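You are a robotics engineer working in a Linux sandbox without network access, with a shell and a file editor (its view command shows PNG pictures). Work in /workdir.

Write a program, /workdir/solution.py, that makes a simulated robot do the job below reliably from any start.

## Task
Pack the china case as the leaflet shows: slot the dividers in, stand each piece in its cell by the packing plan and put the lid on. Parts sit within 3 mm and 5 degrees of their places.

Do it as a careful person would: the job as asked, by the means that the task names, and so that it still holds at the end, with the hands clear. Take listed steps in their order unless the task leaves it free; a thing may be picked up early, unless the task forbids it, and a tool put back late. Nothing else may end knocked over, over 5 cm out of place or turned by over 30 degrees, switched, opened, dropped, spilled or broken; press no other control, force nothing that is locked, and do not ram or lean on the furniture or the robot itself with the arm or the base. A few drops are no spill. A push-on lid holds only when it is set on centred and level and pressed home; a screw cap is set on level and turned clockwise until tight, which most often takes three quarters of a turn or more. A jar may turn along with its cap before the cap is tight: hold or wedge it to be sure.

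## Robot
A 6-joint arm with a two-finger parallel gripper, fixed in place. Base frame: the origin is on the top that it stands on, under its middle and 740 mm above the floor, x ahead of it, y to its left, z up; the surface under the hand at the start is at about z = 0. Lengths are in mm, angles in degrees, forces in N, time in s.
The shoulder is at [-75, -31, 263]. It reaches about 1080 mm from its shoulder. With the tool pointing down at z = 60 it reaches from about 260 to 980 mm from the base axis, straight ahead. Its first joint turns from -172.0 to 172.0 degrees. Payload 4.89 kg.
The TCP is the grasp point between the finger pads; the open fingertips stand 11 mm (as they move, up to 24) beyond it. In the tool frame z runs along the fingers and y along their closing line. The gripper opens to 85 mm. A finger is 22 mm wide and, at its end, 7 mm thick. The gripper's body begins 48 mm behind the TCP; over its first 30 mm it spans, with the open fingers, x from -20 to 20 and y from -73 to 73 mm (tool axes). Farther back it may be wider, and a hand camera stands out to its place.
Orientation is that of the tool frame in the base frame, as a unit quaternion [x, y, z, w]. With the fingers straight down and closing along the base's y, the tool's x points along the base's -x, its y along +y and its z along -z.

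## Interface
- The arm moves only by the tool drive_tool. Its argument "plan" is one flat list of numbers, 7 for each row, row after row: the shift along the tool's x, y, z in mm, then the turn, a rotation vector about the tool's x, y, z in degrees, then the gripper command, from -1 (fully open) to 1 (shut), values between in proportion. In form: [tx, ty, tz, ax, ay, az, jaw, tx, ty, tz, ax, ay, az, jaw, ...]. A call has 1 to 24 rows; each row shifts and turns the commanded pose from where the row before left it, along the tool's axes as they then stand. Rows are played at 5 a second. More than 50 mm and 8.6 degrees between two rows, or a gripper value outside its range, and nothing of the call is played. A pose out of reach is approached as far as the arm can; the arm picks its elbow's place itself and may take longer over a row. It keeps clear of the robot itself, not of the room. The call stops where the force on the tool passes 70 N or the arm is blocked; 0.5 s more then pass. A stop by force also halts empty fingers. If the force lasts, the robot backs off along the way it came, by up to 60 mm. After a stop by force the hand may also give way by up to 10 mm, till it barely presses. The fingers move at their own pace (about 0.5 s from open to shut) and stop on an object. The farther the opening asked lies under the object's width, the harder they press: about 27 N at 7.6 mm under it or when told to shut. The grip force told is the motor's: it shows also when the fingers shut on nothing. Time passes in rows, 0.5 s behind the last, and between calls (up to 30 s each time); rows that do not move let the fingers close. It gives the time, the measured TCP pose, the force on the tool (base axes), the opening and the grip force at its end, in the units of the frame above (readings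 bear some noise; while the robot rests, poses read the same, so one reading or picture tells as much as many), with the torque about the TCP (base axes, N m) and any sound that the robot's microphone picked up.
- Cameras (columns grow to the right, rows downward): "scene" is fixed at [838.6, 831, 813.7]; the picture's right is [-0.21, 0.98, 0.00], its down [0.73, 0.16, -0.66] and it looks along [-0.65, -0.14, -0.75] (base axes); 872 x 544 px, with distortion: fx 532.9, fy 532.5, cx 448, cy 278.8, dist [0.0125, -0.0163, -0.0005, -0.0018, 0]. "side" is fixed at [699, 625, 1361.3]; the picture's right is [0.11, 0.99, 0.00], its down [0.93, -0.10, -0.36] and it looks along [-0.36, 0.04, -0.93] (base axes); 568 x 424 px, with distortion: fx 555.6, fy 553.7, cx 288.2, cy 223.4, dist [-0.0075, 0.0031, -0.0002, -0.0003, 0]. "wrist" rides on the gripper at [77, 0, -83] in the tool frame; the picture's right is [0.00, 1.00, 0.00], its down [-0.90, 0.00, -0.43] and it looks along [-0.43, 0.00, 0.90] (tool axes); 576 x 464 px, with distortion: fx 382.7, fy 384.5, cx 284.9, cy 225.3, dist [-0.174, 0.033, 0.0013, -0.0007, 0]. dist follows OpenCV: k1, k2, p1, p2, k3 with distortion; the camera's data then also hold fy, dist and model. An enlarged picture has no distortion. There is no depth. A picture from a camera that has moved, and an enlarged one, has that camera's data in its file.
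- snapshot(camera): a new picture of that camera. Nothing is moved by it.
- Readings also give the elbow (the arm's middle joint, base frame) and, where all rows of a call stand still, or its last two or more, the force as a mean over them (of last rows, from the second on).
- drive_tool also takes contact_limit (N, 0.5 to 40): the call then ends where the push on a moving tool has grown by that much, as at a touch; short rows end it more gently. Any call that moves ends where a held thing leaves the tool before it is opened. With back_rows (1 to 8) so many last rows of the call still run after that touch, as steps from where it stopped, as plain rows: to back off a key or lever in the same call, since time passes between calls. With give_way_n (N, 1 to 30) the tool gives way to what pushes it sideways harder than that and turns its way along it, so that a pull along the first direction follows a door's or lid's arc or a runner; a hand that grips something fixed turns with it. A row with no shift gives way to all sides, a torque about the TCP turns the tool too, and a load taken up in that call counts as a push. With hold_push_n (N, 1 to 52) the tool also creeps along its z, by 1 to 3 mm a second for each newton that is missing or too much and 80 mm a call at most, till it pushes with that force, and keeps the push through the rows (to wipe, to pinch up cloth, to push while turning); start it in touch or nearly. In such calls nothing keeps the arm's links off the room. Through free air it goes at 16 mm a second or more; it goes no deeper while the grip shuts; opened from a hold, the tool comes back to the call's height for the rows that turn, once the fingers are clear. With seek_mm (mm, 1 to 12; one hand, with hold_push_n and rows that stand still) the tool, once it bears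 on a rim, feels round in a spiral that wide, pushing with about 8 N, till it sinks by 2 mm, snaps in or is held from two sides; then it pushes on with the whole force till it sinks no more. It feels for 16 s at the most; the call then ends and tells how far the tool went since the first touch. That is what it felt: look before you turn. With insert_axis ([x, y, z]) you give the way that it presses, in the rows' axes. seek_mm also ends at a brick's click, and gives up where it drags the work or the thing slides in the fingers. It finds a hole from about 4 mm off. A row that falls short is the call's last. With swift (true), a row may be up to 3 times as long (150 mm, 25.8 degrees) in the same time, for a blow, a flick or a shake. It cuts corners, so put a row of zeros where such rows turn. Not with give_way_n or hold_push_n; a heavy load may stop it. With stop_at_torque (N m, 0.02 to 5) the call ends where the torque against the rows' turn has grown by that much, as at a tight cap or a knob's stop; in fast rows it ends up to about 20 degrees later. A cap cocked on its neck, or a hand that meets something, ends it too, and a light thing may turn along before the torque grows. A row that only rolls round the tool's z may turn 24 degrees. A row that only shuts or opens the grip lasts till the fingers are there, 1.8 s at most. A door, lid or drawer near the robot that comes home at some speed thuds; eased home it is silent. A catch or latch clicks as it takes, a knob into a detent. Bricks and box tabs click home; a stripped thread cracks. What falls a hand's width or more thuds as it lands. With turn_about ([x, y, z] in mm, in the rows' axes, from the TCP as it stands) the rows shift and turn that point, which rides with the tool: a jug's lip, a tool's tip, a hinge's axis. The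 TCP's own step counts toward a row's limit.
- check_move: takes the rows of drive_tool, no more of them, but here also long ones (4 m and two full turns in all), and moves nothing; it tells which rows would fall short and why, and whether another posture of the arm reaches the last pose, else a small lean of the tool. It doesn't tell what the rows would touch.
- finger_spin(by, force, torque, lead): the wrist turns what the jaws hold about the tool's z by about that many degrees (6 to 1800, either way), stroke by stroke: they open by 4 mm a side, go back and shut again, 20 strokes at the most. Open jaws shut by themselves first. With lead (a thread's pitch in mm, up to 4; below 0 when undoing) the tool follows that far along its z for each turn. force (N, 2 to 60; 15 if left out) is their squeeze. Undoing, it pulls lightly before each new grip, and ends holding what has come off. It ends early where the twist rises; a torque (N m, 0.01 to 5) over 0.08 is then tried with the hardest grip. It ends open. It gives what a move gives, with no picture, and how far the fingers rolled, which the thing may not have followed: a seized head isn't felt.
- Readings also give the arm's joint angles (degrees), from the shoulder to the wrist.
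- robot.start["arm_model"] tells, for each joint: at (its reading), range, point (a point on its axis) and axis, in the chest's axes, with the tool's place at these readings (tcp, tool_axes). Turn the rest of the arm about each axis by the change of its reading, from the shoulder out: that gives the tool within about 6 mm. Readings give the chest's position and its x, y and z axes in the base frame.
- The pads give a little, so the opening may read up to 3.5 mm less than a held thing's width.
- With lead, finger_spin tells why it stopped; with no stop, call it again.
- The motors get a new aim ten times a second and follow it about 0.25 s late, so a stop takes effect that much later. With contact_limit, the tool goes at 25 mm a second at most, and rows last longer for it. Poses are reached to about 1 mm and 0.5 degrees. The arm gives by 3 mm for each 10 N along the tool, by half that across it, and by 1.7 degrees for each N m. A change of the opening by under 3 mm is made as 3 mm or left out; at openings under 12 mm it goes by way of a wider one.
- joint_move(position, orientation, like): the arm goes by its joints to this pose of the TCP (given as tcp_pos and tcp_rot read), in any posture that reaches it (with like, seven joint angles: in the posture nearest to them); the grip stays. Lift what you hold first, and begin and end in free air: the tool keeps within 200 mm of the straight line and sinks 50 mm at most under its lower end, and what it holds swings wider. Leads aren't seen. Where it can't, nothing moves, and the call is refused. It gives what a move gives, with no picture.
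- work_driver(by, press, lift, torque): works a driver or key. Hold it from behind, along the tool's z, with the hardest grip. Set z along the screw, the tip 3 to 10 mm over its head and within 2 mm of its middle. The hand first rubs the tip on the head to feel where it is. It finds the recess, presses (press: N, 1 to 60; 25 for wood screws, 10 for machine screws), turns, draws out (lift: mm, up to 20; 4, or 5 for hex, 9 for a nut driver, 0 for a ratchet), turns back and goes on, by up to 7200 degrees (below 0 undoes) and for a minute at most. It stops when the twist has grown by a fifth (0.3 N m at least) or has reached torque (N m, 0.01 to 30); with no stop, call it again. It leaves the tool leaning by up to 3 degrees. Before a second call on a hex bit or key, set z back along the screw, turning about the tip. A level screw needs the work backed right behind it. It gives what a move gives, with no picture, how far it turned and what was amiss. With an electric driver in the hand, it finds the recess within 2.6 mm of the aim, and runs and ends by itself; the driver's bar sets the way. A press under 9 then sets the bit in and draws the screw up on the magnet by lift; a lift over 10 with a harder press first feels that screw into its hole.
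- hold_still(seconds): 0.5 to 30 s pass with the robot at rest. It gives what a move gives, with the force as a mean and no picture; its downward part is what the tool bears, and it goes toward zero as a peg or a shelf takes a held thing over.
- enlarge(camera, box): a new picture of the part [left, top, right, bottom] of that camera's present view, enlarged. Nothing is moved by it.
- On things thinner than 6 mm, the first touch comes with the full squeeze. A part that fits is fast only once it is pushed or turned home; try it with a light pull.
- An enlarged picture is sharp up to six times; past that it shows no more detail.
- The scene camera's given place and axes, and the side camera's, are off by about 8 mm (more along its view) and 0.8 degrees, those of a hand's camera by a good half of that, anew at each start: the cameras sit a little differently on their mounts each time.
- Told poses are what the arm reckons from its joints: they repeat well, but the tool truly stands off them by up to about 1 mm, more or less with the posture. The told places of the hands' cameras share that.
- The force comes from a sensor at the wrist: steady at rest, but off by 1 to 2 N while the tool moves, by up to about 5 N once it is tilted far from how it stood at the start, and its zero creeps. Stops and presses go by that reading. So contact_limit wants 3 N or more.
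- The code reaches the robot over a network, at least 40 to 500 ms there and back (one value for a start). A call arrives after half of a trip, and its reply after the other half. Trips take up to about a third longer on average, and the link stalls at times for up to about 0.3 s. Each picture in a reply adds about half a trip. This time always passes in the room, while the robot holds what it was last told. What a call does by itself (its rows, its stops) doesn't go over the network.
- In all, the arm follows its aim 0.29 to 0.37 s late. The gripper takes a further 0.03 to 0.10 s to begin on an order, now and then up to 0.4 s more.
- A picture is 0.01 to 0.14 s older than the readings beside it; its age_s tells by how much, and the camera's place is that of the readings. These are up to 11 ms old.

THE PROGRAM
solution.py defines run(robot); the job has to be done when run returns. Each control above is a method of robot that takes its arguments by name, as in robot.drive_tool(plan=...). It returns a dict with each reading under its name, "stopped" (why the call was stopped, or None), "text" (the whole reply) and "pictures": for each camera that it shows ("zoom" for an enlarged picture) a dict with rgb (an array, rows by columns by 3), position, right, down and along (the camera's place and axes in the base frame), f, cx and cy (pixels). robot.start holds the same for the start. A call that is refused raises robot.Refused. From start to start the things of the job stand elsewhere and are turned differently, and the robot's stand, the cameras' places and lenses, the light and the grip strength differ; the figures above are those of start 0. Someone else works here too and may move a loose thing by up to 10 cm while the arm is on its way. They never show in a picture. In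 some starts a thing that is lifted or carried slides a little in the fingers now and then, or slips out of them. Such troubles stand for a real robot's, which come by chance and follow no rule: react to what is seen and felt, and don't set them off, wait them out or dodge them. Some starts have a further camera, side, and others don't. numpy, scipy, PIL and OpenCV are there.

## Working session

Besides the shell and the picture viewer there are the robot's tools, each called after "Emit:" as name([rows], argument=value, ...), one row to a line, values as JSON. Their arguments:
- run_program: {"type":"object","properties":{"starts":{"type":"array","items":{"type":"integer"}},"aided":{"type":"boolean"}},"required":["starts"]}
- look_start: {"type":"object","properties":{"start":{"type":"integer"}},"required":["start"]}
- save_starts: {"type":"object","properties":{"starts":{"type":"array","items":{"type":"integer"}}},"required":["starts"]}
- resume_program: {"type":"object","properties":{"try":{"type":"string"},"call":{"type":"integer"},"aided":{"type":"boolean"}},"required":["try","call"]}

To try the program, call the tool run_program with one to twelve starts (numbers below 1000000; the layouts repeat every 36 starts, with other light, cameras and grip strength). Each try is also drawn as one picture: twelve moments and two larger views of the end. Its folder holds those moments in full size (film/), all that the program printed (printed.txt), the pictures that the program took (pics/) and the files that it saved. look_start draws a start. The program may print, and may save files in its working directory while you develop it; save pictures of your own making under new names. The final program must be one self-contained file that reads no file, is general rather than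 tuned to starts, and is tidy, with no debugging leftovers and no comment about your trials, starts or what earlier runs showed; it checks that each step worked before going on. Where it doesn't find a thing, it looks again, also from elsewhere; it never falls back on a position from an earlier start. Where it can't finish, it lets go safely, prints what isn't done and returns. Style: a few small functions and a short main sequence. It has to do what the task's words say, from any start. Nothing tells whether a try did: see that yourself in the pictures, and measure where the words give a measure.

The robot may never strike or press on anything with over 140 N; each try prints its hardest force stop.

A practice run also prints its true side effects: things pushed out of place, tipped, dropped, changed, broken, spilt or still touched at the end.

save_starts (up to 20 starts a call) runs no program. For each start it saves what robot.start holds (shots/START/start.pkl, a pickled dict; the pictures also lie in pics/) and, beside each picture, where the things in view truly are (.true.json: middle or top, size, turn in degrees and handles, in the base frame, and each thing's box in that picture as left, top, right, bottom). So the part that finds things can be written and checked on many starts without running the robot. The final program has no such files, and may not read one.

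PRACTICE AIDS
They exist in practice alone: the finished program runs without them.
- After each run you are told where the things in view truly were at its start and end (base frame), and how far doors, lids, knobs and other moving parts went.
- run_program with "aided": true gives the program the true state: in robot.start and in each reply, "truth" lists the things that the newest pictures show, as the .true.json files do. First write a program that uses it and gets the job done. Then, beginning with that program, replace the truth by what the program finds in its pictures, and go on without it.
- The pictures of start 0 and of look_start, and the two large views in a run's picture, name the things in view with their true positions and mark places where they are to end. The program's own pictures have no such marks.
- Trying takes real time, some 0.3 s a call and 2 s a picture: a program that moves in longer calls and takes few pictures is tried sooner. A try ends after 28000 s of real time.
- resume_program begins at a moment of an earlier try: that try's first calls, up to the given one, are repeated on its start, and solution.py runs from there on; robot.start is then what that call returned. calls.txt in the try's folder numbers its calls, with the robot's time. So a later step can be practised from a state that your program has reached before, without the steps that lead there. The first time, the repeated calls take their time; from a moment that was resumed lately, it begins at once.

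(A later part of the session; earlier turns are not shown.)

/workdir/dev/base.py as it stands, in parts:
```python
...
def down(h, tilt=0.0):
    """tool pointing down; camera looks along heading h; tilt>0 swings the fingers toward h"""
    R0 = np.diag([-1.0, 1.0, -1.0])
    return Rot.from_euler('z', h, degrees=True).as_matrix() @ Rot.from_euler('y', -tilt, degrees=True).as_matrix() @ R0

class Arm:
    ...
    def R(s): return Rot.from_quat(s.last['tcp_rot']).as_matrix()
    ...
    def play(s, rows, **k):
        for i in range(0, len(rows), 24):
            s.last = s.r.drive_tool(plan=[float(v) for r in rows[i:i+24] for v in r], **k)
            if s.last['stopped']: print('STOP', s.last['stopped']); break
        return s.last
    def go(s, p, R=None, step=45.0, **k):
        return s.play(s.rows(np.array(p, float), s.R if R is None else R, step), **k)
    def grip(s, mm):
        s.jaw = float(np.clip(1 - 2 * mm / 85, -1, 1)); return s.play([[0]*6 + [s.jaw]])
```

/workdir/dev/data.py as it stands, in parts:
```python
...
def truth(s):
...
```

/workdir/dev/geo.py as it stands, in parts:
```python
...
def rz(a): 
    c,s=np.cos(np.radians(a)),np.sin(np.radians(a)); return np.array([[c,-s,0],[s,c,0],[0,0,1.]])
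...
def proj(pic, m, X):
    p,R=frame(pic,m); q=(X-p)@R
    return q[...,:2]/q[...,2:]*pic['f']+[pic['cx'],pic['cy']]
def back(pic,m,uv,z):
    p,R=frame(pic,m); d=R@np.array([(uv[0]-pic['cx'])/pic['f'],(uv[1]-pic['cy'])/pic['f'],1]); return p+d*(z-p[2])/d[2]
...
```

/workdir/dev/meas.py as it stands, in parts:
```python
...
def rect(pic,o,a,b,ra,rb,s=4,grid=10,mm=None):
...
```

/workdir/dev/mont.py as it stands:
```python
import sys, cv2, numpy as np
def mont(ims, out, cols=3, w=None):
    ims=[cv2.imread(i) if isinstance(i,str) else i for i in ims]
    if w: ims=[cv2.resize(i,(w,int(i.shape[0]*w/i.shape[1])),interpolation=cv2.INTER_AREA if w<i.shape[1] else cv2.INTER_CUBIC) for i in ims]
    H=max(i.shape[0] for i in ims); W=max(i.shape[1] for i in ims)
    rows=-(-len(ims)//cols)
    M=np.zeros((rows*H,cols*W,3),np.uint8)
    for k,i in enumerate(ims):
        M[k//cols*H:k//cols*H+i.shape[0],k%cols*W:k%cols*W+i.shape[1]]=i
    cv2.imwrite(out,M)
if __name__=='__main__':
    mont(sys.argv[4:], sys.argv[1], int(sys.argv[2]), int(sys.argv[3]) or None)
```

View /workdir/v/a.png

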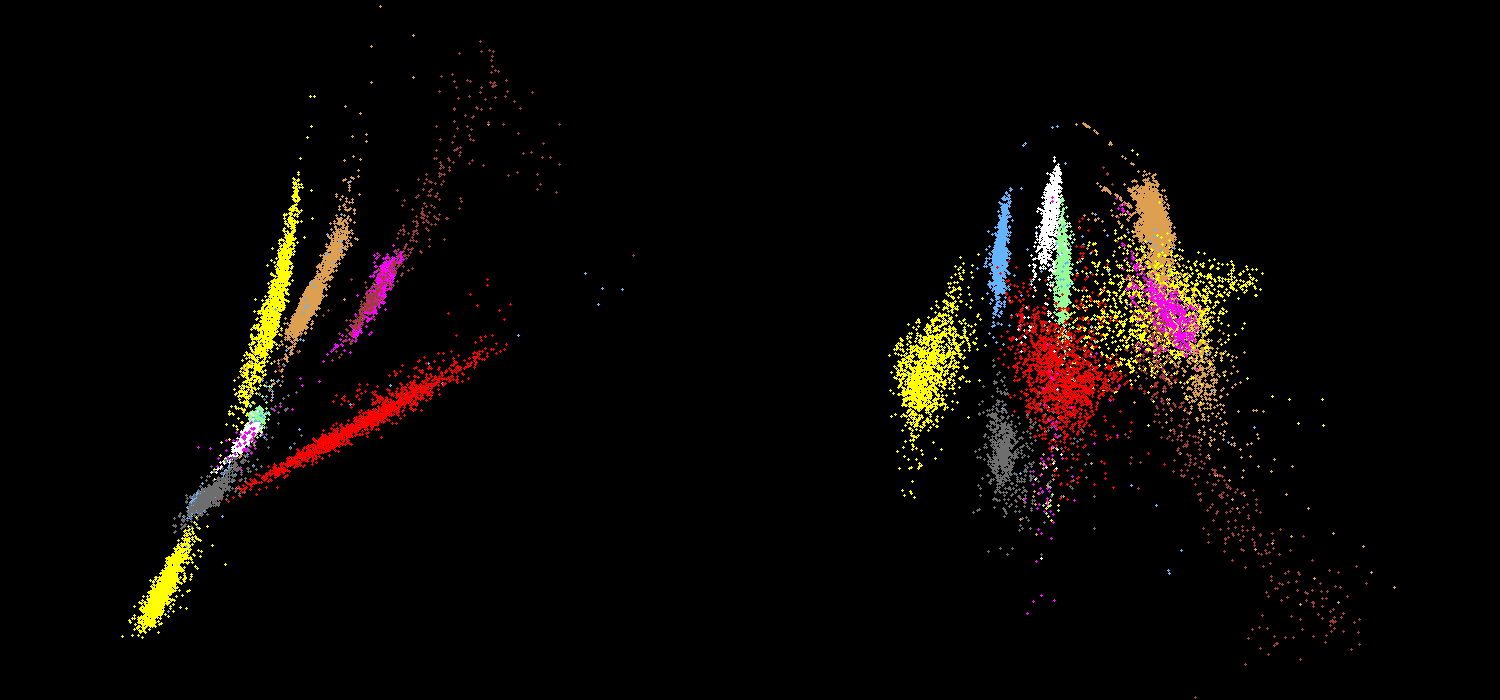

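```bash
cd /workdir; cat dev/base.py > solution.py; cat >> solution.py <<'EOF'
def err(a, p, R, tag):
    e = R.T @ (a.p - p); r = Rot.from_matrix(R.T @ a.R).as_rotvec(degrees=True)
    print(tag, a.last['clock'], np.round(e, 1), np.round(r, 2), a.last['ft_force'], a.last['opening'], a.last['grip_force'])
def run(robot):
    a = Arm(robot)
    for p, h in [([542, -221, 120], -48), ([560, -200, 120], 42)]:
        p = np.array(p, float); R = down(h)
        a.go(p, R); err(a, p, R, 'go')
        for i in range(2): a.play([[0]*6+[a.jaw]]); err(a, p, R, 'zero')
        for i in range(4): a.go(p, R); err(a, p, R, 'again')
        for d in (0.3, 0.3, 0.3, -0.3, -0.3):
            a.play([[0, d, 0, 0, 0, d/2, a.jaw]]); err(a, p, R, 'dy %s' % d)
        a.go(p, R); err(a, p, R, 'again')
        for i in range(3):
            a.play([[0, 0, 2, 0, 0, 0, a.jaw]]*4, contact_limit=4); err(a, p, R, 'down')
    a.go([400, -250, 120], down(0)); p = a.p; R = a.R
    for w in (60, 50, 30, 20, 12, 0):
        a.grip(w); err(a, p, R, 'grip %d' % w)
    r = a.go([400, -250, 0], step=5, contact_limit=4); err(a, p, R, 'touch'); print(r['text'])
    a.go([400, -250, 60])
    for w in (20, 45, 85):
        a.grip(w); r = a.go([400, -250, 0], step=4, contact_limit=4); print(w, r['tcp_pos'], r['ft_force'], r['opening']); a.go([400, -250, 60])
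    print([k for k in dir(robot) if k[0] != '_'])
EOF
```

```text
(no output)
```

Emit:
run_program(starts=[1])

```text
start 1: the program ran to its end; ended at 74 s after 50 calls; force stops 0; side effects: none; picture: runs/007_start1/film.png
truly, at the start (base frame, mm): china case middle [542.0, -221.0, 25.0], turned -48.0 degrees; long divider middle [542.0, 48.0, 26.0], turned -50.0 degrees; short divider middle [441.0, 60.0, 26.0], turned -50.0 degrees; short divider middle [535.0, -52.0, 26.0], turned -50.0 degrees; short divider middle [515.0, 26.0, 26.0], turned -50.0 degrees; egg cup middle [663.0, -111.0, 31.0], turned -85.0 degrees; egg cup middle [642.0, -519.0, 31.0], turned -30.0 degrees; egg cup middle [766.0, -291.0, 31.0], turned 85.0 degrees; egg cup middle [752.0, -150.0, 31.0], turned -65.0 degrees; cordial cup middle [479.0, -379.0, 32.0], turned -37.0 degrees; cordial cup middle [913.0, -406.0, 32.0], turned -143.0 degrees; salt shaker middle [750.0, -460.0, 33.0], turned 139.0 degrees; pepper shaker middle [445.0, -469.0, 33.0], turned -177.0 degrees; china case lid middle [284.0, -14.0, 33.0], turned -41.0 degrees
truly, at the end (base frame, mm): china case middle [595.0, -295.0, 25.0], turned -48.0 degrees; long divider middle [542.0, 48.0, 26.0], turned -50.0 degrees; short divider middle [441.0, 60.0, 26.0], turned -50.0 degrees; short divider middle [535.0, -52.0, 26.0], turned -50.0 degrees; short divider middle [515.0, 26.0, 26.0], turned -50.0 degrees; egg cup middle [663.0, -111.0, 31.0], turned -85.0 degrees; egg cup middle [642.0, -519.0, 31.0], turned -30.0 degrees; egg cup middle [766.0, -291.0, 31.0], turned 85.0 degrees; egg cup middle [752.0, -150.0, 31.0], turned -65.0 degrees; cordial cup middle [479.0,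 -379.0, 32.0], turned -37.0 degrees; cordial cup middle [913.0, -406.0, 32.0], turned -143.0 degrees; salt shaker middle [750.0, -460.0, 33.0], turned 139.0 degrees; pepper shaker middle [445.0, -469.0, 33.0], turned -177.0 degrees; china case lid middle [284.0, -14.0, 33.0], turned -41.0 degrees; divider rack middle [515.0, 26.0, 9.0], turned -50.0 degrees
04  0.16] [-0.3, -0.7, 0.0] 85.3 0.1
dy 0.3 32.1 [-0.5  0.4 -0.5] [-0.11 -0.04  0.16] [-0.1, -0.3, -0.4] 85.3 0.0
dy 0.3 33.2 [-0.7  0.7 -0.3] [ 0.26 -0.02  0.63] [-0.6, 0.0, -0.2] 85.3 0.0
dy -0.3 34.2 [-0.6  0.7 -0.3] [ 0.26 -0.02  0.63] [-0.4, -0.6, -0.6] 85.3 0.1
dy -0.3 35.3 [ 0.3 -0.  -0.3] [ 0.26 -0.02  0.63] [-0.3, 0.0, -0.8] 85.3 0.1
again 36.3 [ 0.2  0.1 -0.3] [ 0.26 -0.02 -0.2 ] [-0.1, -0.1, -0.3] 85.3 0.1
down 38.0 [ 0.2 -0.2  8. ] [ 0.25 -0.02 -0.31] [-0.5, -0.3, 0.0] 85.3 0.1
down 39.6 [-0.4  0.2 16. ] [ 0.25 -0.02 -0.31] [0.2, -0.2, 0.1] 85.3 0.0
down 41.3 [-0.4  0.2 23.5] [ 0.25 -0.02 -0.31] [-0.2, 0.0, 0.1] 85.3 0.0
grip 60 44.6 [0.1 0.  0. ] [-0.    0.11  0.  ] [0.2, 0.0, -0.1] 60.0 0.1
grip 50 45.8 [0.1 0.  0. ] [-0.    0.11  0.  ] [0.3, -0.5, -0.2] 49.9 0.0
grip 30 47.1 [0.1 0.  0. ] [-0.    0.11  0.  ] [0.2, 0.2, -0.3] 29.9 0.0
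grip 20 48.4 [ 0.1 -0.   0.1] [-0.    0.11  0.  ] [0.3, -0.2, 0.0] 20.0 0.0
grip 12 49.6 [ 0.1 -0.   0.1] [-0.    0.11  0.  ] [0.6, -0.2, -0.3] 11.9 0.1
grip 0 50.8 [ 0.1 -0.   0.1] [-0.    0.11  0.  ] [0.3, -0.4, 0.0] 0.0 18.4
STOP stopped in row 22: the force on the tool changed by as much as was asked; the commanded pose now lies on the row's line, as far along as the tool got
touch 55.8 [-0.3 -0.6 95.7] [0. 0. 0.] [0.0, 0.1, 1.2] 0.0 18.7
clock: 55.8
tcp_pos: [400.3, -250.2, 24.2]
tcp_rot: [-0.002, 1.0, 0.002, -0.001]
ft_force: [0.0, 0.1, 1.2]
ft_torque: [0.03, 0.01, 0.0]
opening: 0.0
grip_force: 18.7
joint angles: [-54.9, 26.7, 0.0, 136.9, 163.2, 89.9, -55.1]
elbow: [175.0, -151.9, 643.1]
joints allow a turn about the tool's z of: [230.0, -120.0]
chest position: [0.0, -0.1, 263.1]
chest axes: [[1.0, 0.0, 0.0], [0.0, 1.0, 0.0], [0.0, 0.0, 1.0]]
stopped in row 22: the force on the tool changed by as much as was asked; the commanded pose now lies on the row's line, as far along as the tool got
STOP stopped in row 11: the force on the tool changed by as much as was asked; the commanded pose now lies on the row's line, as far along as the tool got
20 [399.5, -249.8, 24.4] [-0.4, 0.4, 1.5] 19.7
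STOP stopped in row 12: the force on the tool changed by as much as was asked; the commanded pose now lies on the row's line, as far along as the tool got
45 [399.9, -249.7, 22.2] [-0.1, -0.5, 1.7] 45.2
STOP stopped in row 16: the force on the tool changed by as much as was asked; the commanded pose now lies on the row's line, as far along as the tool got
85 [400.1, -249.8, 11.1] [-0.1, 0.5, 1.1] 85.3
['Refused', 'start']
```

```bash
cd /workdir; cat $(ls -d runs/* | tail -1)/printed.txt
```

```text
go 2.8 [ 0.2  0.3 -0.5] [ 0.06 -0.15  0.16] [0.1, -0.2, -0.4] 85.3 0.1
zero 3.9 [ 0.1  0.2 -0.6] [-0.05 -0.1   0.16] [-0.3, -0.2, -0.2] 85.3 0.2
zero 4.9 [ 0.1  0.2 -0.6] [-0.05 -0.1   0.16] [0.3, -0.2, 0.5] 85.3 0.0
again 6.0 [ 0.1  0.2 -0.6] [-0.05 -0.1   0.16] [0.1, 0.1, -0.1] 85.3 0.0
again 7.0 [-1.  -0.4  0.6] [ 0.15  0.06 -0.35] [0.0, -0.2, -0.3] 85.3 0.1
again 8.0 [ 0.5 -0.5  0.6] [ 0.15  0.06 -0.2 ] [0.1, -0.1, -0.3] 85.3 0.0
again 9.1 [-0.1  0.2 -0.4] [0.2  0.16 0.26] [-0.4, 0.0, -0.6] 85.3 0.1
dy 0.3 10.2 [-0.1  0.2 -0.4] [0.2  0.16 0.26] [-0.3, 0.1, -0.7] 85.3 0.0
dy 0.3 11.2 [ 0.5  0.9 -0.3] [-0.2  -0.16  0.77] [-0.1, -0.7, -0.3] 85.3 0.1
dy 0.3 12.3 [ 0.2  1.6 -0.5] [-0.2  -0.16  0.77] [-0.2, -0.7, -0.2] 85.3 0.0
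dy -0.3 13.3 [ 0.2  1.4 -0.6] [-0.2  -0.16  0.77] [-0.4, -0.5, 0.0] 85.3 0.1
dy -0.3 14.4 [ 0.2  1.4 -0.6] [-0.2  -0.16  0.77] [0.0, -0.6, 0.0] 85.3 0.1
again 15.5 [ 0.   0.  -0.8] [ 0.15  0.06 -0.35] [0.3, -0.1, -0.2] 85.3 0.0
down 17.1 [ 0.  -1.1  8. ] [ 0.15  0.06 -0.35] [0.5, -0.3, 0.0] 85.3 0.0
down 18.8 [ 0.2 -1.  16.4] [ 0.15  0.06 -0.35] [0.3, -0.4, -0.2] 85.3 0.0
down 20.4 [ 0.1 -1.1 23.8] [ 0.15  0.06 -0.35] [-0.2, -0.1, -0.1] 85.3 0.2
go 23.7 [-0.3  0.6  0.1] [-0.11 -0.04  0.16] [-0.1, -0.4, -0.8] 85.3 0.1
zero 24.8 [-0.3  0.6  0.1] [-0.11 -0.04  0.16] [-0.1, -0.7, -0.5] 85.3 0.0
zero 25.8 [-0.3  0.6  0.1] [-0.11 -0.04  0.16] [-0.3, -0.4, -0.3] 85.3 0.0
again 26.9 [-0.4 -0.8  0.1] [-0.11 -0.04 -0.2 ] [-0.2, -0.2, -0.3] 85.3 0.0
again 27.9 [ 0.7 -0.   0.2] [-0.11 -0.04 -0.31] [-0.6, -0.2, -0.1] 85.3 0.2
again 29.0 [-0.3  0.7  0.1] [-0.11 -0.04  0.16] [-0.3, -0.2, -0.2] 85.3 0.1
again 30.0 [-0.2 -1.   0.1] [-0.11 -0.04  0.16] [-0.1, -0.2, 0.1] 85.3 0.1
dy 0.3 31.1 [-0.2 -1.   0.2] [-0.11 -0.04  0.16] [-0.3, -0.7, 0.0] 85.3 0.1
dy 0.3 32.1 [-0.5  0.4 -0.5] [-0.11 -0.04  0.16] [-0.1, -0.3, -0.4] 85.3 0.0
dy 0.3 33.2 [-0.7  0.7 -0.3] [ 0.26 -0.02  0.63] [-0.6, 0.0, -0.2] 85.3 0.0
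dy -0.3 34.2 [-0.6  0.7 -0.3] [ 0.26 -0.02  0.63] [-0.4, -0.6, -0.6] 85.3 0.1
dy -0.3 35.3 [ 0.3 -0.  -0.3] [ 0.26 -0.02  0.63] [-0.3, 0.0, -0.8] 85.3 0.1
again 36.3 [ 0.2  0.1 -0.3] [ 0.26 -0.02 -0.2 ] [-0.1, -0.1, -0.3] 85.3 0.1
down 38.0 [ 0.2 -0.2  8. ] [ 0.25 -0.02 -0.31] [-0.5, -0.3, 0.0] 85.3 0.1
down 39.6 [-0.4  0.2 16. ] [ 0.25 -0.02 -0.31] [0.2, -0.2, 0.1] 85.3 0.0
down 41.3 [-0.4  0.2 23.5] [ 0.25 -0.02 -0.31] [-0.2, 0.0, 0.1] 85.3 0.0
grip 60 44.6 [0.1 0.  0. ] [-0.    0.11  0.  ] [0.2, 0.0, -0.1] 60.0 0.1
grip 50 45.8 [0.1 0.  0. ] [-0.    0.11  0.  ] [0.3, -0.5, -0.2] 49.9 0.0
grip 30 47.1 [0.1 0.  0. ] [-0.    0.11  0.  ] [0.2, 0.2, -0.3] 29.9 0.0
grip 20 48.4 [ 0.1 -0.   0.1] [-0.    0.11  0.  ] [0.3, -0.2, 0.0] 20.0 0.0
grip 12 49.6 [ 0.1 -0.   0.1] [-0.    0.11  0.  ] [0.6, -0.2, -0.3] 11.9 0.1
grip 0 50.8 [ 0.1 -0.   0.1] [-0.    0.11  0.  ] [0.3, -0.4, 0.0] 0.0 18.4
STOP stopped in row 22: the force on the tool changed by as much as was asked; the commanded pose now lies on the row's line, as far along as the tool got
touch 55.8 [-0.3 -0.6 95.7] [0. 0. 0.] [0.0, 0.1, 1.2] 0.0 18.7
clock: 55.8
tcp_pos: [400.3, -250.2, 24.2]
tcp_rot: [-0.002, 1.0, 0.002, -0.001]
ft_force: [0.0, 0.1, 1.2]
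ft_torque: [0.03, 0.01, 0.0]
opening: 0.0
grip_force: 18.7
joint angles: [-54.9, 26.7, 0.0, 136.9, 163.2, 89.9, -55.1]
elbow: [175.0, -151.9, 643.1]
joints allow a turn about the tool's z of: [230.0, -120.0]
chest position: [0.0, -0.1, 263.1]
chest axes: [[1.0, 0.0, 0.0], [0.0, 1.0, 0.0], [0.0, 0.0, 1.0]]
stopped in row 22: the force on the tool changed by as much as was asked; the commanded pose now lies on the row's line, as far along as the tool got
STOP stopped in row 11: the force on the tool changed by as much as was asked; the commanded pose now lies on the row's line, as far along as the tool got
20 [399.5, -249.8, 24.4] [-0.4, 0.4, 1.5] 19.7
STOP stopped in row 12: the force on the tool changed by as much as was asked; the commanded pose now lies on the row's line, as far along as the tool got
45 [399.9, -249.7, 22.2] [-0.1, -0.5, 1.7] 45.2
STOP stopped in row 16: the force on the tool changed by as much as was asked; the commanded pose now lies on the row's line, as far along as the tool got
85 [400.1, -249.8, 11.1] [-0.1, 0.5, 1.1] 85.3
['Refused', 'start']
```

```bash
cd /workdir; cat > dev/cards.py <<'EOF'
import sys; sys.path.insert(0,'dev')
from data import *
from mont import mont
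D=pickle.load(open('dev/scenes.pkl','rb'))
def discs(s):
    pic,m,T=D[s]; im=pic['rgb'].astype(np.float32); bl=(im[...,2]>im[...,0]*1.15)&(im[...,2]>40); tab=np.median(im[bl],0)
    v=np.log((im+8)/(tab+8)); a=v[...,0]-v[...,1]; b=(v[...,0]+v[...,1])/2-v[...,2]
    l=[t for t in T if t['name']=='leaflet'][0]; R=rz(l['yaw']); c=np.array([*l['centre'][:2],0])
    out={}
    for k,mask in dict(blue=b<-.2,yellow=(b>.8)&(a<.13+.27*b),red=a>b*.9+.35).items():
        n,lab,st,ce=cv2.connectedComponentsWithStats(cv2.morphologyEx(mask.astype(np.uint8),cv2.MORPH_OPEN,np.ones((3,3))))
        P=[]
        for i in range(1,n):
            q=R.T@(back(pic,m,ce[i],90)-c)
            if st[i,4]>120 and 230<q[0]<700 and -90<q[1]<120: P.append((q[0],ce[i]))
        out[k]=[p[1] for p in sorted(P,key=lambda p:p[0])]
    return out,R,c
def tri(obs):
    return least_squares(lambda X:np.concatenate([proj(D[s][0],D[s][1],X)-u for s,u in obs]),[800,0,100.]).x
for S in ([0,36,72,108],[1,37,73,109],[4,40,76,112],[12,48,84],[25,61,133]):
    o={s:discs(s) for s in S}; R,c=o[S[0]][1:]
    print(S,{k:[np.round(R.T@(tri([(s,o[s][0][k][i]) for s in S if len(o[s][0][k])==n])-c)).astype(int).tolist() for i in range(n)] for k,n in(('blue',2),('yellow',2),('red',3)) if sum(len(o[s][0][k])==n for s in S)>1})
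from meas import rect
pic,m,T=D[1]; _,R,c=discs(1); ims=[]
for s in (1,72,4):
    pic,m,T=D[s]; _,R,c=discs(s); sl=np.radians(62)
    ims.append(rect(pic,c+R@[0,-96,0],R[:,0],R@[0,np.cos(sl),np.sin(sl)],(-240,700),(-40,330),1.3,50,m))
cv2.imwrite('v/a.jpg',np.vstack(ims[:2]))
EOF
python3 dev/cards.py
```

```text
[0, 36, 72, 108] {'blue': [[340, -31, 166], [546, -38, 166]], 'yellow': [[407, -70, 103], [477, -35, 166]]}
[1, 37, 73, 109] {'blue': [[434, -16, 171], [636, 12, 175]], 'yellow': [[508, -43, 111], [569, 2, 175]]}
[4, 40, 76, 112] {'blue': [[408, -22, 165], [611, 0, 160]], 'yellow': [[478, -50, 100], [544, -9, 164]]}
[12, 48, 84] {'blue': [[368, -16, 167], [573, -25, 167]], 'yellow': [[435, -55, 104], [505, -22, 167]]}
[25, 61, 133] {}
```

View /workdir/v/a.jpg

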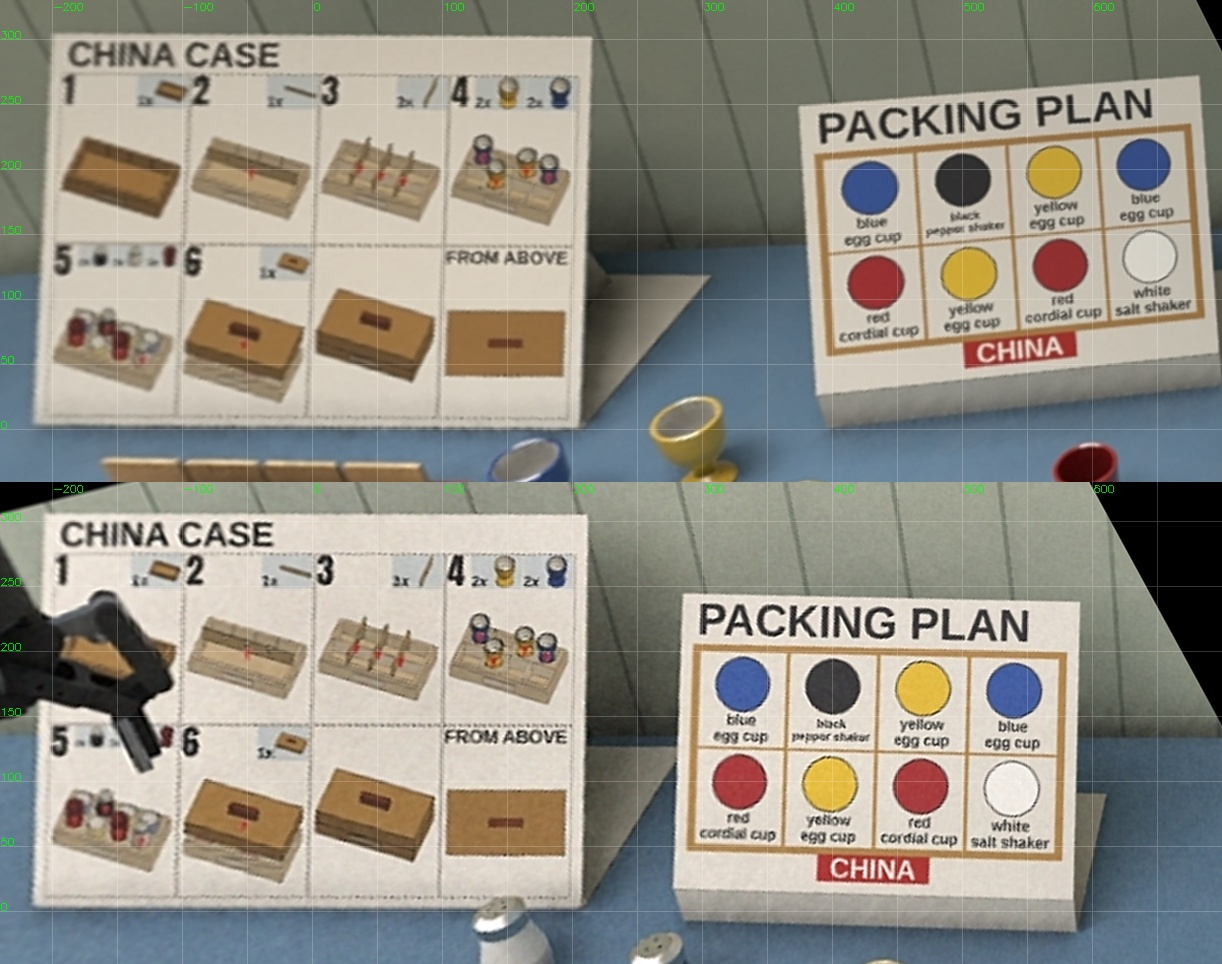

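```bash
cd /workdir
cat > dev/s1_shapes.py <<'EOF'
"""Pack the china case: dividers in, each piece into its cell by the plan, lid on.

Lengths are in mm, angles in degrees. A pose on the table is (x, y, yaw).
"""
from collections import namedtuple

import cv2
import numpy as np
from scipy.optimize import least_squares
from scipy.spatial.transform import Rotation


# ---------------------------------------------------------------- geometry

def spin(axis, angle):
    return Rotation.from_euler(axis, angle, degrees=True).as_matrix()


def wrap(angle, period=360):
    return (angle + period / 2) % period - period / 2


def place(pose, points):
    """Points of a thing's own frame, in the base frame."""
    return np.asarray(points, float) @ spin('z', pose[2]).T + [pose[0], pose[1], 0]


def apart(a, b):
    return np.hypot(a[0] - b[0], a[1] - b[1])


def lattice(xs, ys, zs=(0,)):
    return np.array([(x, y, z) for x in xs for y in ys for z in zs], float)


def block(length, width, *heights):
    return lattice((-length / 2, length / 2), (-width / 2, width / 2), heights)


def border(length, width):
    """Points round a rectangle."""
    xs, ys = np.linspace(-length / 2, length / 2, 9), np.linspace(-width / 2, width / 2, 7)
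    return np.vstack([lattice(xs, ys[[0, -1]]), lattice(xs[[0, -1]], ys[1:-1])])


def rings(*profile, count=32):
    """Points on circles (radius, height) round the upright axis."""
    a = np.linspace(0, 2 * np.pi, count, endpoint=False)
    return np.vstack([np.c_[r * np.cos(a), r * np.sin(a), np.full(count, z)] for r, z in profile])


def on_card(xs, ups, foot):
    """Points on the face of a card that leans back from its lower edge at height foot."""
    return lattice(xs, ups) @ spin('x', 61).T + [0, 0, foot]


# ---------------------------------------------------------------- the things

# parts: convex point sets whose outlines show, the uppermost first.
# probes: (colour, weight, points, heights); a probe counts where the colour shows at all its heights.
# edge: the colour step from outside to inside of the outline, or None for any step.
Thing = namedtuple('Thing', 'name parts probes edge')
WARMER, BRIGHTER = np.array([1., 0, -1]), np.array([.4, .5, .2])

FLOOR, SHOULDER, RIM, PITCH = 8, 40, 50, 56
HANDLE = lattice((-24, -8, 8, 24), (0,))
WALLS = [('wood', 1, border(232, 120), (4, 38)), ('wood', -.7, border(266, 154), (4, 38))]
CASE = Thing('case', [np.vstack([block(246, 134, 0, SHOULDER), block(236.6, 124.6, RIM)])],
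             WALLS + [('brown', -.6, HANDLE, (63,))], WARMER)
LID = Thing('lid', [block(246, 134, 0, 42)],
            [(c, .6 * w, p, z) for c, w, p, z in WALLS] + [('brown', .4, HANDLE, (63,))], WARMER)
RACK = Thing('rack', [block(260, 100, 0, 17)],
             [('warm', .6, border(246, 86), (3, 15)), ('warm', -.7, border(280, 120), (3, 15)),
              ('brown', .7, lattice(np.linspace(-120, 120, 9), (-45, -17, 17, 45)), (17,))], WARMER)


def card_probes(colour, weight, xs, ups, foot):
    rows = [on_card(xs, (up,), foot) for up in ups]
    return [(colour, weight / len(rows), row, (row[0, 2],)) for row in rows]


DISC_XS, DISC_UPS = 68.5 * np.arange(-1.5, 2), (83, 156)
PLAN = Thing('plan', [on_card((-150, 150), (0, 222), 31)],
             card_probes('vivid', .8, DISC_XS, DISC_UPS, 31) + card_probes('red', .3, (-36, 36), (19,), 31)
             + card_probes('white', .2, (-120, -70, 70, 120), (15,), 31)
             + card_probes('vivid', -1, DISC_XS, (50, 122), 31), BRIGHTER)
LEAFLET = Thing('leaflet', [on_card((-210, 210), (0, 302), 1)],
                card_probes('white', .6, (-200, -102, 0, 102, 200), (12, 140, 290), 1)
                + card_probes('warm', .4, (-150, -50, 50, 150), (65, 195), 1)
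                + card_probes('white', -.5, (-228, 228), (30, 110, 190), 1)
                + card_probes('white', -.3, (-150, -50, 50, 150), (-18,), 1), BRIGHTER)


def divider(name, length):
    return Thing(name, [block(length, 4, 47)], [], BRIGHTER)


LONG, SHORT = divider('long divider', 226), divider('short divider', 114)

# marks: circles that show whole from above. width, grip: the opening and TCP height for a grasp.
Piece = namedtuple('Piece', 'name parts edge marks width grip')
EGG_CUP = [rings((19.7, 61.5)), rings((22.5, 61), (22, 48), (19.5, 34), (14, 24)), rings((19, 0), (19, 3))]
CORDIAL = [rings((18.5, 63)), rings((21.5, 63), (17.5, 0))]
SHAKER = [rings((11, 66)), rings((17, 60)), rings((17, 48), (17, 59)), rings((16, 46), (21.5, 28), (21.5, 18), (20.5, 0))]
PIECES = {
    'yellow': Piece('yellow egg cup', EGG_CUP, None, ((19.7, 61.5), (22.5, 61)), 45, 68),
    'blue': Piece('blue egg cup', EGG_CUP, None, ((19.7, 61.5), (22.5, 61)), 45, 68),
    'dark': Piece('pepper shaker', SHAKER, None, ((11, 66), (17, 60)), 34, 71),
    'white': Piece('salt shaker', SHAKER, None, ((11, 66), (17, 60)), 34, 71),
    'red': Piece('cordial cup', CORDIAL, None, ((18.5, 63), (21.5, 63)), 43, 68),
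}
EOF
cat > dev/s2_vision.py <<'EOF'


# ---------------------------------------------------------------- seeing

def colour_masks(rgb):
    """Where each colour shows, judged against the blue of the table so that the light cancels."""
    logs = np.log(rgb + 8)
    warmth = logs @ np.float32([.5, .5, -1])
    lit = logs.mean(2) > np.log(45)
    table = lit & (warmth <= min(np.percentile(warmth, 45), -.08))
    logs = logs - (np.median(logs[table], 0) if table.sum() > 200 else np.log(np.float32([105, 135, 170])))
    a, b, light = logs[..., 0] - logs[..., 1], logs @ np.float32([.5, .5, -1]), logs.mean(2)
    red, warm = a > .2 + np.maximum(b, .1), b > .5
    masks = dict(
        warm=warm & ~red, red=red, blue=b < -.17,
        yellow=warm & (a < .13 + .27 * b),
        wood=warm & (a > .13 + .27 * b) & (a < .27 + .39 * b),
        brown=warm & (a > .27 + .39 * b) & ~red,
        white=(b > .14) & ~warm & (abs(a - .72 * b) < .1) & (light > -.5),
        dark=(light < -.6) & (abs(b - .1) < .3) & ~red,
        table=(abs(a) < .11) & (abs(b) < .14))
    masks['vivid'] = masks['yellow'] | masks['blue'] | masks['dark'] | red
    return {name: mask.astype(np.float32) for name, mask in masks.items()}


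class View:
    """A picture without distortion; mount is its camera's error (shift, turn) in the camera's axes."""

    def __init__(self, picture, mount):
        self.rgb = cv2.GaussianBlur(picture['rgb'].astype(np.float32), (0, 0), .7)
        self.masks = colour_masks(self.rgb)
        self.f, self.middle = picture['f'], np.array([picture['cx'], picture['cy']])
        self.told_place = np.array(picture['position'], float)
        self.told_axes = np.array([picture['right'], picture['down'], picture['along']], float).T
        self.mount = mount

    def frame(self, mount=None):
        mount = self.mount if mount is None else mount
        return (self.told_place + self.told_axes @ mount[:3],
                self.told_axes @ Rotation.from_rotvec(mount[3:], degrees=True).as_matrix())

    def pixels(self, points, mount=None):
        origin, axes = self.frame(mount)
        seen = (points - origin) @ axes
        return seen[..., :2] / np.maximum(seen[..., 2:], 1e-3) * self.f + self.middle

    def inside(self, pixels, margin=3):
        return ((pixels > margin) & (pixels < np.array(self.rgb.shape[1::-1]) - 1 - margin)).all(-1)

    def sample(self, image, points):
        pixels = np.clip(self.pixels(points), -9, 9999).astype(np.float32)
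        return cv2.remap(image, pixels.reshape(-1, *pixels.shape[-2:]), None, cv2.INTER_LINEAR)

    def share(self, colour, points):
        return float(self.sample(self.masks[colour], points).mean())

    def scale(self, point):
        """Pixels per mm near a point."""
        return self.f / np.linalg.norm(point - self.frame()[0])


def ground(centre, span, step, z=0):
    ticks = step * np.arange(-int(span / step), int(span / step) + 1)
    xs, ys = np.meshgrid(centre[0] + ticks, centre[1] + ticks, indexing='ij')
    return np.dstack([xs, ys, np.full(xs.shape, z)])


def search(view, thing, centre, span, yaws, step=6):
    """The score and pose at which a thing's colours fit the view best."""
    pad = int(max(np.hypot(p[:, 0], p[:, 1]).max() for _, _, p, _ in thing.probes) / step) + 2
    grid = ground(centre, span + pad * step, step)
    size = len(grid) - 2 * pad
    maps = [np.min([view.sample(view.masks[colour], grid + [0, 0, z]) for z in heights], 0) * weight / len(points)
            for colour, weight, points, heights in thing.probes]
    best = (-np.inf, None)
    for yaw in yaws:
        score = np.zeros((size, size), np.float32)
        for plane, (_, _, points, _) in zip(maps, thing.probes):
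            for i, j, _ in np.rint(place((0, 0, yaw), points) / step).astype(int) + pad:
                score += plane[i:i + size, j:j + size]
        score = cv2.GaussianBlur(score, (0, 0), .6)
        i, j = np.unravel_index(score.argmax(), score.shape)
        if score[i, j] > best[0]:
            best = (float(score[i, j]), np.array([*grid[i + pad, j + pad, :2], yaw]))
    return best


def outline(view, parts, mount):
    """Samples along the visible outline: corner indices and fractions, pixels and outward normals."""
    found, nearer, first = [], [], 0
    for part in parts:
        corners = np.clip(view.pixels(part, mount), -5000, 5000)
        hull = cv2.convexHull(corners.astype(np.float32), returnPoints=False)[:, 0]
        starts, ends = corners[hull], corners[np.roll(hull, -1)]
        lengths = np.linalg.norm(ends - starts, axis=1) + 1e-9
        normals = (ends - starts)[:, ::-1] * [1, -1] / lengths[:, None]
        run = np.arange(1, lengths.sum(), 4)
        side = np.searchsorted(np.cumsum(lengths), run).clip(0, len(hull) - 1)
        along = 1 - (np.cumsum(lengths)[side] - run) / lengths[side]
        pixels = starts[side] + along[:, None] * (ends - starts)[side]
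        shown = view.inside(pixels)
        for on_edge, outward in nearer:
            shown &= (pixels @ outward.T - (on_edge * outward).sum(1)).max(1) > 1.5
        found.append(np.c_[first + hull[side], first + np.roll(hull, -1)[side], along, pixels, normals[side]][shown])
        nearer.append((starts, normals))
        first += len(part)
    found = np.vstack(found)
    return found[:, 0].astype(int), found[:, 1].astype(int), found[:, 2:3], found[:, 3:5], found[:, 5:]


def edge_offsets(view, pixels, normals, reach, edge):
    """How far along each normal the clearest colour step lies, and whether there is one."""
    steps = np.arange(-reach - 1.5, reach + 1.6, .5)
    lines = pixels[:, None] + normals[:, None] * steps[:, None]
    profile = np.mean([cv2.remap(view.rgb, (lines + side * normals[:, None, ::-1] * [1, -1]).astype(np.float32), None,
                                 cv2.INTER_LINEAR, borderMode=cv2.BORDER_REPLICATE) for side in (-1.3, 0, 1.3)], 0)
    change = profile[:, :-2] - profile[:, 2:]
    slope = np.linalg.norm(change, axis=2) if edge is None else change @ edge
    left, mid, right = slope[:, :-2], slope[:, 1:-1], slope[:, 2:]
    peaks = np.where((mid > left) & (mid >= right), np.minimum(mid, 25) / (1 + (steps[2:-2] / reach) ** 2), 0)
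    at = (np.arange(len(pixels)), peaks.argmax(1))
    shift = .25 * (left[at] - right[at]) / np.minimum(left[at] - 2 * mid[at] + right[at], -1e-6)
    return steps[2:-2][at[1]] + shift.clip(-.5, .5), (peaks[at] > 0) & (mid[at] > 5)


def fit(views, shape, edge, guess, slack, reaches):
    """Fit an outline to the views. shape(values) gives the parts and the camera's mount (None: as known).

    Gives the values, how unsure each is, and for each view the share of the outline that was met.
    """
    values, slack = np.array(guess, float), np.array(slack, float)
    for reach in reaches:
        parts, mount = shape(values)
        aims = []
        for view in views:
            i, j, along, pixels, normals = outline(view, parts, mount)
            if len(i) < 12:
                return values, slack, np.zeros(len(views))
            scale = view.scale(parts[0].mean(0))
            offsets, seen = edge_offsets(view, pixels, normals, max(reach * scale, 1.5), edge)
            aims.append((i[seen], j[seen], along[seen], normals[seen], ((pixels * normals).sum(1) + offsets)[seen], len(i)))

        def misses(trial):
            parts, mount = shape(trial)
            corners = [view.pixels(np.vstack(parts), mount) for view in views]
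            return [((c[i] + along * (c[j] - c[i])) * normals).sum(1) - aim
                    for c, (i, j, along, normals, aim, _) in zip(corners, aims)]

        result = least_squares(lambda trial: np.concatenate([*misses(trial), (trial - guess) / slack]), values,
                               loss='cauchy', f_scale=max(reach * scale / 4, .4), x_scale=slack, max_nfev=15)
        values = result.x
    doubt = np.sqrt(np.diag(np.linalg.inv(result.jac.T @ result.jac + np.diag(.01 / slack ** 2))))
    met = [np.sum(abs(miss) < max(.9, .5 * scale)) / aim[-1] for miss, aim in zip(misses(values), aims)]
    return values, doubt, np.array(met)


def refine(views, thing, pose, reaches=(12, 8, 4, 2, 1)):
    """Fit the pose of a thing that stands on the table."""
    return fit(views, lambda p: ([place(p, part) for part in thing.parts], None), thing.edge, pose, (20, 20, 10), reaches)


def calibrate(views, case):
    """The case's pose and the wrist camera's mount, from views of the case from all round."""
    values, _, met = fit(views, lambda v: ([place(v, CASE.parts[0])], v[3:]), CASE.edge,
                         [*case, *views[0].mount], (20, 20, 10, 8, 8, 8, 1, 1, 1), (16, 12, 8, 4, 2, 1, 1))
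    return values[:3], values[3:], met
EOF
cat > dev/t_scene.py <<'EOF'
import sys,time,pickle; sys.path.insert(0,'dev')
exec(open('dev/s1_shapes.py').read()+open('dev/s2_vision.py').read())
D=pickle.load(open('dev/scenes.pkl','rb')); t0=time.time()
for s,(pic,m,T) in D.items():
    v=View(pic,m); o=[]
    for th,n,per in((CASE,'china case',180),(LID,'china case lid',180),(RACK,'divider rack',180),(LEAFLET,'leaflet',360),(PLAN,'x',360)):
        sc,p=search(v,th,(400,0),950,np.arange(0,per,6),8)
        t=[t for t in T if t['name']==n]
        tp=[*t[0]['centre'][:2],t[0]['yaw']] if t else None
        if th is LEAFLET and t: tp=[*place(tp,[0,-96,0])[:2],tp[2]]
        if th is LEAFLET: lf=p
        o.append((th.name,round(sc,2),(int(apart(p,tp)),int(wrap(p[2]-tp[2],per))) if t else (int(apart(p,lf)),int(wrap(p[2]-lf[2]))) if th is PLAN else None))
    bad=any(x[2] and (x[2][0]>20 or abs(x[2][1])>7) for x in o[:4]) or not 350<o[4][2][0]<650 or abs(o[4][2][1])>20 or min(x[1] for x in o)<.6
    if bad or s<3: print(s,o)
print((time.time()-t0)/len(D))
EOF
python3 dev/t_scene.py
```

```text
0 [('case', 0.84, (1, 3)), ('lid', 0.78, (3, 1)), ('rack', 0.76, (3, 1)), ('leaflet', 0.79, (7, 3)), ('plan', 0.87, (356, -12))]
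1 [('case', 0.76, (7, 0)), ('lid', 0.87, (7, -1)), ('rack', 0.56, (6, 2)), ('leaflet', 0.72, (9, 1)), ('plan', 1.08, (548, 6))]
2 [('case', 0.79, (2, 0)), ('lid', 0.82, (2, 2)), ('rack', 0.8, (4, -2)), ('leaflet', 0.78, (12, -1)), ('plan', 1.08, (396, -6))]
3 [('case', 0.71, (2, 1)), ('lid', 0.76, (7, -3)), ('rack', 0.57, (7, -2)), ('leaflet', 0.74, None), ('plan', 0.99, (441, 6))]
7 [('case', 0.77, (300, -21)), ('lid', 0.51, (155, 0)), ('rack', 0.63, None), ('leaflet', 0.8, None), ('plan', 1.08, (396, 6))]
17 [('case', 0.76, (6, 2)), ('lid', 0.54, (222, -9)), ('rack', 0.54, (10, -6)), ('leaflet', 0.74, (2, -2)), ('plan', 1.06, (453, 6))]
42 [('case', 0.67, (6, 1)), ('lid', 0.47, (261, 0)), ('rack', 0.78, (5, -2)), ('leaflet', 0.81, (10, 2)), ('plan', 1.07, (435, 0))]
47 [('case', 0.83, (0, 2)), ('lid', 0.85, (3, 0)), ('rack', 0.55, (6, -5)), ('leaflet', 0.7, (3, 0)), ('plan', 1.06, (538, 12))]
49 [('case', 0.76, (7, -2)), ('lid', 0.74, (3, 2)), ('rack', 0.55, (1, 0)), ('leaflet', 0.71, (17, 7)), ('plan', 0.99, (443, 0))]
55 [('case', 0.78, (4, 1)), ('lid', 0.5, (227, 15)), ('rack', 0.88, None), ('leaflet', 0.72, None), ('plan', 1.07, (396, 6))]
56 [('case', 0.73, (5, 2)), ('lid', 0.47, (2, 0)), ('rack', 0.76, None), ('leaflet', 0.83, None), ('plan', 1.06, (436, 0))]
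58 [('case', 0.84, (7, -2)), ('lid', 0.87, (2, -1)), ('rack', 0.58, None), ('leaflet', 0.62, None), ('plan', 1.07, (484, -6))]
61 [('case', 0.75, (4, -3)), ('lid', 0.48, (196, -27)), ('rack', 0.74, (4, 2)), ('leaflet', 0.78, (16, 2)), ('plan', 1.08, (427, 6))]
73 [('case', 0.79, (5, 0)), ('lid', 0.48, (320, 83)), ('rack', 0.78, (6, 2)), ('leaflet', 0.79, (3, 1)), ('plan', 1.03, (543, 6))]
76 [('case', 0.76, (2, 3)), ('lid', 0.5, (213, -19)), ('rack', 0.73, (7, -1)), ('leaflet', 0.76, (1, 0)), ('plan', 1.09, (520, 6))]
0.22670769330227014
```

```bash
cd /workdir; cat > dev/s3_arm.py <<'EOF'


# ---------------------------------------------------------------- moving

SHOULDER_AT = np.array([60., 0, 263])
ABOVE_ALL, TRAVEL = 330, 165


def attitude(heading, tilt=0):
    """Tool axes with the fingers down and the camera facing along heading; tilt swings the fingers that way."""
    return spin('z', heading) @ spin('y', -tilt) @ np.diag([-1., 1, -1])


def posture(position, axes):
    """For a tool pose: the first and last joint's angles, the arm's stretch and the two wrist housings."""
    centre = position - 242 * axes[:, 2]
    out = centre - SHOULDER_AT
    swing = np.degrees(np.arctan2(out[1], out[0]) - np.arcsin(min(134 / np.hypot(out[0], out[1]), 1)))
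    across = spin('z', swing)[:, 1]
    link = np.cross(axes[:, 2], across)
    link /= np.linalg.norm(link)
    roll = np.degrees(np.arctan2(np.cross(-link, axes[:, 0]) @ axes[:, 2], -link @ axes[:, 0]))
    inner = centre - 100 * link - 134 * across
    return swing, roll, np.linalg.norm(inner - SHOULDER_AT), np.array([centre, centre - 100 * link, inner])


def in_reach(position, heading, tilt=0, stretch=803):
    _, roll, needed, _ = posture(np.asarray(position, float), attitude(heading, tilt))
    return abs(roll) < 169 and needed < stretch


class Arm:
    def __init__(self, robot):
        self.robot, self.reading = robot, robot.start
        self.jaw, self.mount = -1., np.zeros(6)

    @property
    def position(self):
        return np.array(self.reading['tcp_pos'], float)

    @property
    def axes(self):
        return Rotation.from_quat(self.reading['tcp_rot']).as_matrix()

    @property
    def heading(self):
        return np.degrees(np.arctan2(-self.axes[0, 1], self.axes[1, 1]))

    @property
    def tilt(self):
        return np.degrees(np.arcsin(self.axes[:, 2] @ spin('z', self.heading)[:, 0]))

    def follow(self, poses, **options):
        """Drive through poses (position, axes). True if nothing stopped the tool."""
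        rows, (at, axes) = [], (self.position, self.axes)
        for position, new_axes in poses:
            rows.append([*axes.T @ (position - at), *Rotation.from_matrix(axes.T @ new_axes).as_rotvec(degrees=True), self.jaw])
            at, axes = position, new_axes
        for first in range(0, len(rows), 24):
            self.reading = self.robot.drive_tool(plan=np.ravel(rows[first:first + 24]).tolist(), **options)
            if self.reading['stopped']:
                return False
        return True

    def move(self, position, heading=None, tilt=0, step=40, **options):
        """Go straight there, turning the way round that the last joint allows."""
        heading = self.heading if heading is None else heading
        ends = []
        for at, facing, lean in ((self.position, self.heading, self.tilt), (np.array(position, float), heading, tilt)):
            swing = posture(at, attitude(facing, lean))[0]
            ends.append(np.array([*at, swing + wrap(facing - swing), lean]))
        way = ends[1] - ends[0]
        count = int(max(np.linalg.norm(way[:3]) / step, np.hypot(*way[3:]) / 7.5)) + 1
        return self.follow([(p[:3], attitude(*p[3:])) for p in np.linspace(*ends, count + 1)[1:]], **options)

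    def rise(self, height, step=40):
        if self.position[2] < height - 3:
            self.move([*self.position[:2], height], tilt=self.tilt, step=step)

    def travel(self, position, heading, tilt=0, height=TRAVEL):
        """Up, across and down."""
        self.rise(height)
        self.move([*position[:2], max(height, position[2])], heading, tilt)
        if position[2] < height:
            self.move(position, heading, tilt)

    def set_opening(self, width):
        self.jaw = float(np.clip(1 - width / 42.5, -1, 1))
        self.follow([(self.position, self.axes)])

    def look(self, camera='wrist', box=None):
        height, width = self.robot.start['pictures'][camera]['rgb'].shape[:2]
        picture = self.robot.enlarge(camera=camera, box=box or [0, 0, width, height])['pictures']['zoom']
        return View(picture, self.mount if camera == 'wrist' else np.zeros(6))
EOF
cat > dev/collect.py <<'EOF'

import pickle
class Rec:
    def __init__(s, r): s.r=r; s.start=r.start; s.Refused=r.Refused; s.pics=[]; s.tag=''; s.truth={}; s.note(r.start)
    def note(s, x):
        for t in x.get('truth', []): s.truth[(t['name'], tuple(np.round(np.array(t['centre'][:2])/8)))] = t
    def __getattr__(s, n):
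        def f(**k):
            x = getattr(s.r, n)(**k); s.note(x)
            if n == 'enlarge': s.pics.append(dict(tag=s.tag, pic=x['pictures']['zoom'], truth=x.get('truth')))
            elif x['stopped']: print('STOP', s.tag, x['stopped'])
            return x
        return f
def run(robot):
    robot = Rec(robot); arm = Arm(robot); arm.rise(ABOVE_ALL)
    case = [t for t in robot.start['truth'] if t['name'] == 'china case'][0]; case = np.array([*case['centre'][:2], case['yaw']]) + [9, -7, 3]
    swing = posture(np.array([*case[:2], 300]), attitude(0))[0]; views = []
    robot.tag = 'survey'
    for h in swing + np.arange(-150, 151, 60):
        arm.move([*case[:2], ABOVE_ALL], h); views.append(arm.look())
    robot.tag = 'side'
    for side in (1, -1):
        h = case[2] + 90 * side; h = swing + np.clip(wrap(h - swing), -155, 155)
        arm.move(place(case, [0, -95 * side, 200]), h); views.append(arm.look())
    p, m, met = calibrate(views, case); print(np.round(p, 2), np.round(m, 2), np.round(met, 2)); arm.mount = m
    for t in [t for t in robot.start['truth'] if 'cup' in t['name'] or 'shaker' in t['name']]:
        c = np.array([*t['centre'][:2], 68.]); h = posture(c, attitude(0))[0]; robot.tag = 'hover ' + t['name']
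        if in_reach(c + [0, 0, 110], h): arm.travel(c + [0, 0, 110], h - 90); arm.look()
        else:
            h = h - 155; arm.travel(c - 130 * attitude(h, -35)[:, 2], h, -35); arm.look()
        print(t['name'], np.round(posture(arm.position, arm.axes)[:3]), arm.reading['joint angles'])
    pickle.dump(dict(pics=robot.pics, mount=m, case=p), open('log.pkl', 'wb'))
EOF
cat dev/s1_shapes.py dev/s2_vision.py dev/s3_arm.py dev/collect.py > solution.py
```

```text
(no output)
```

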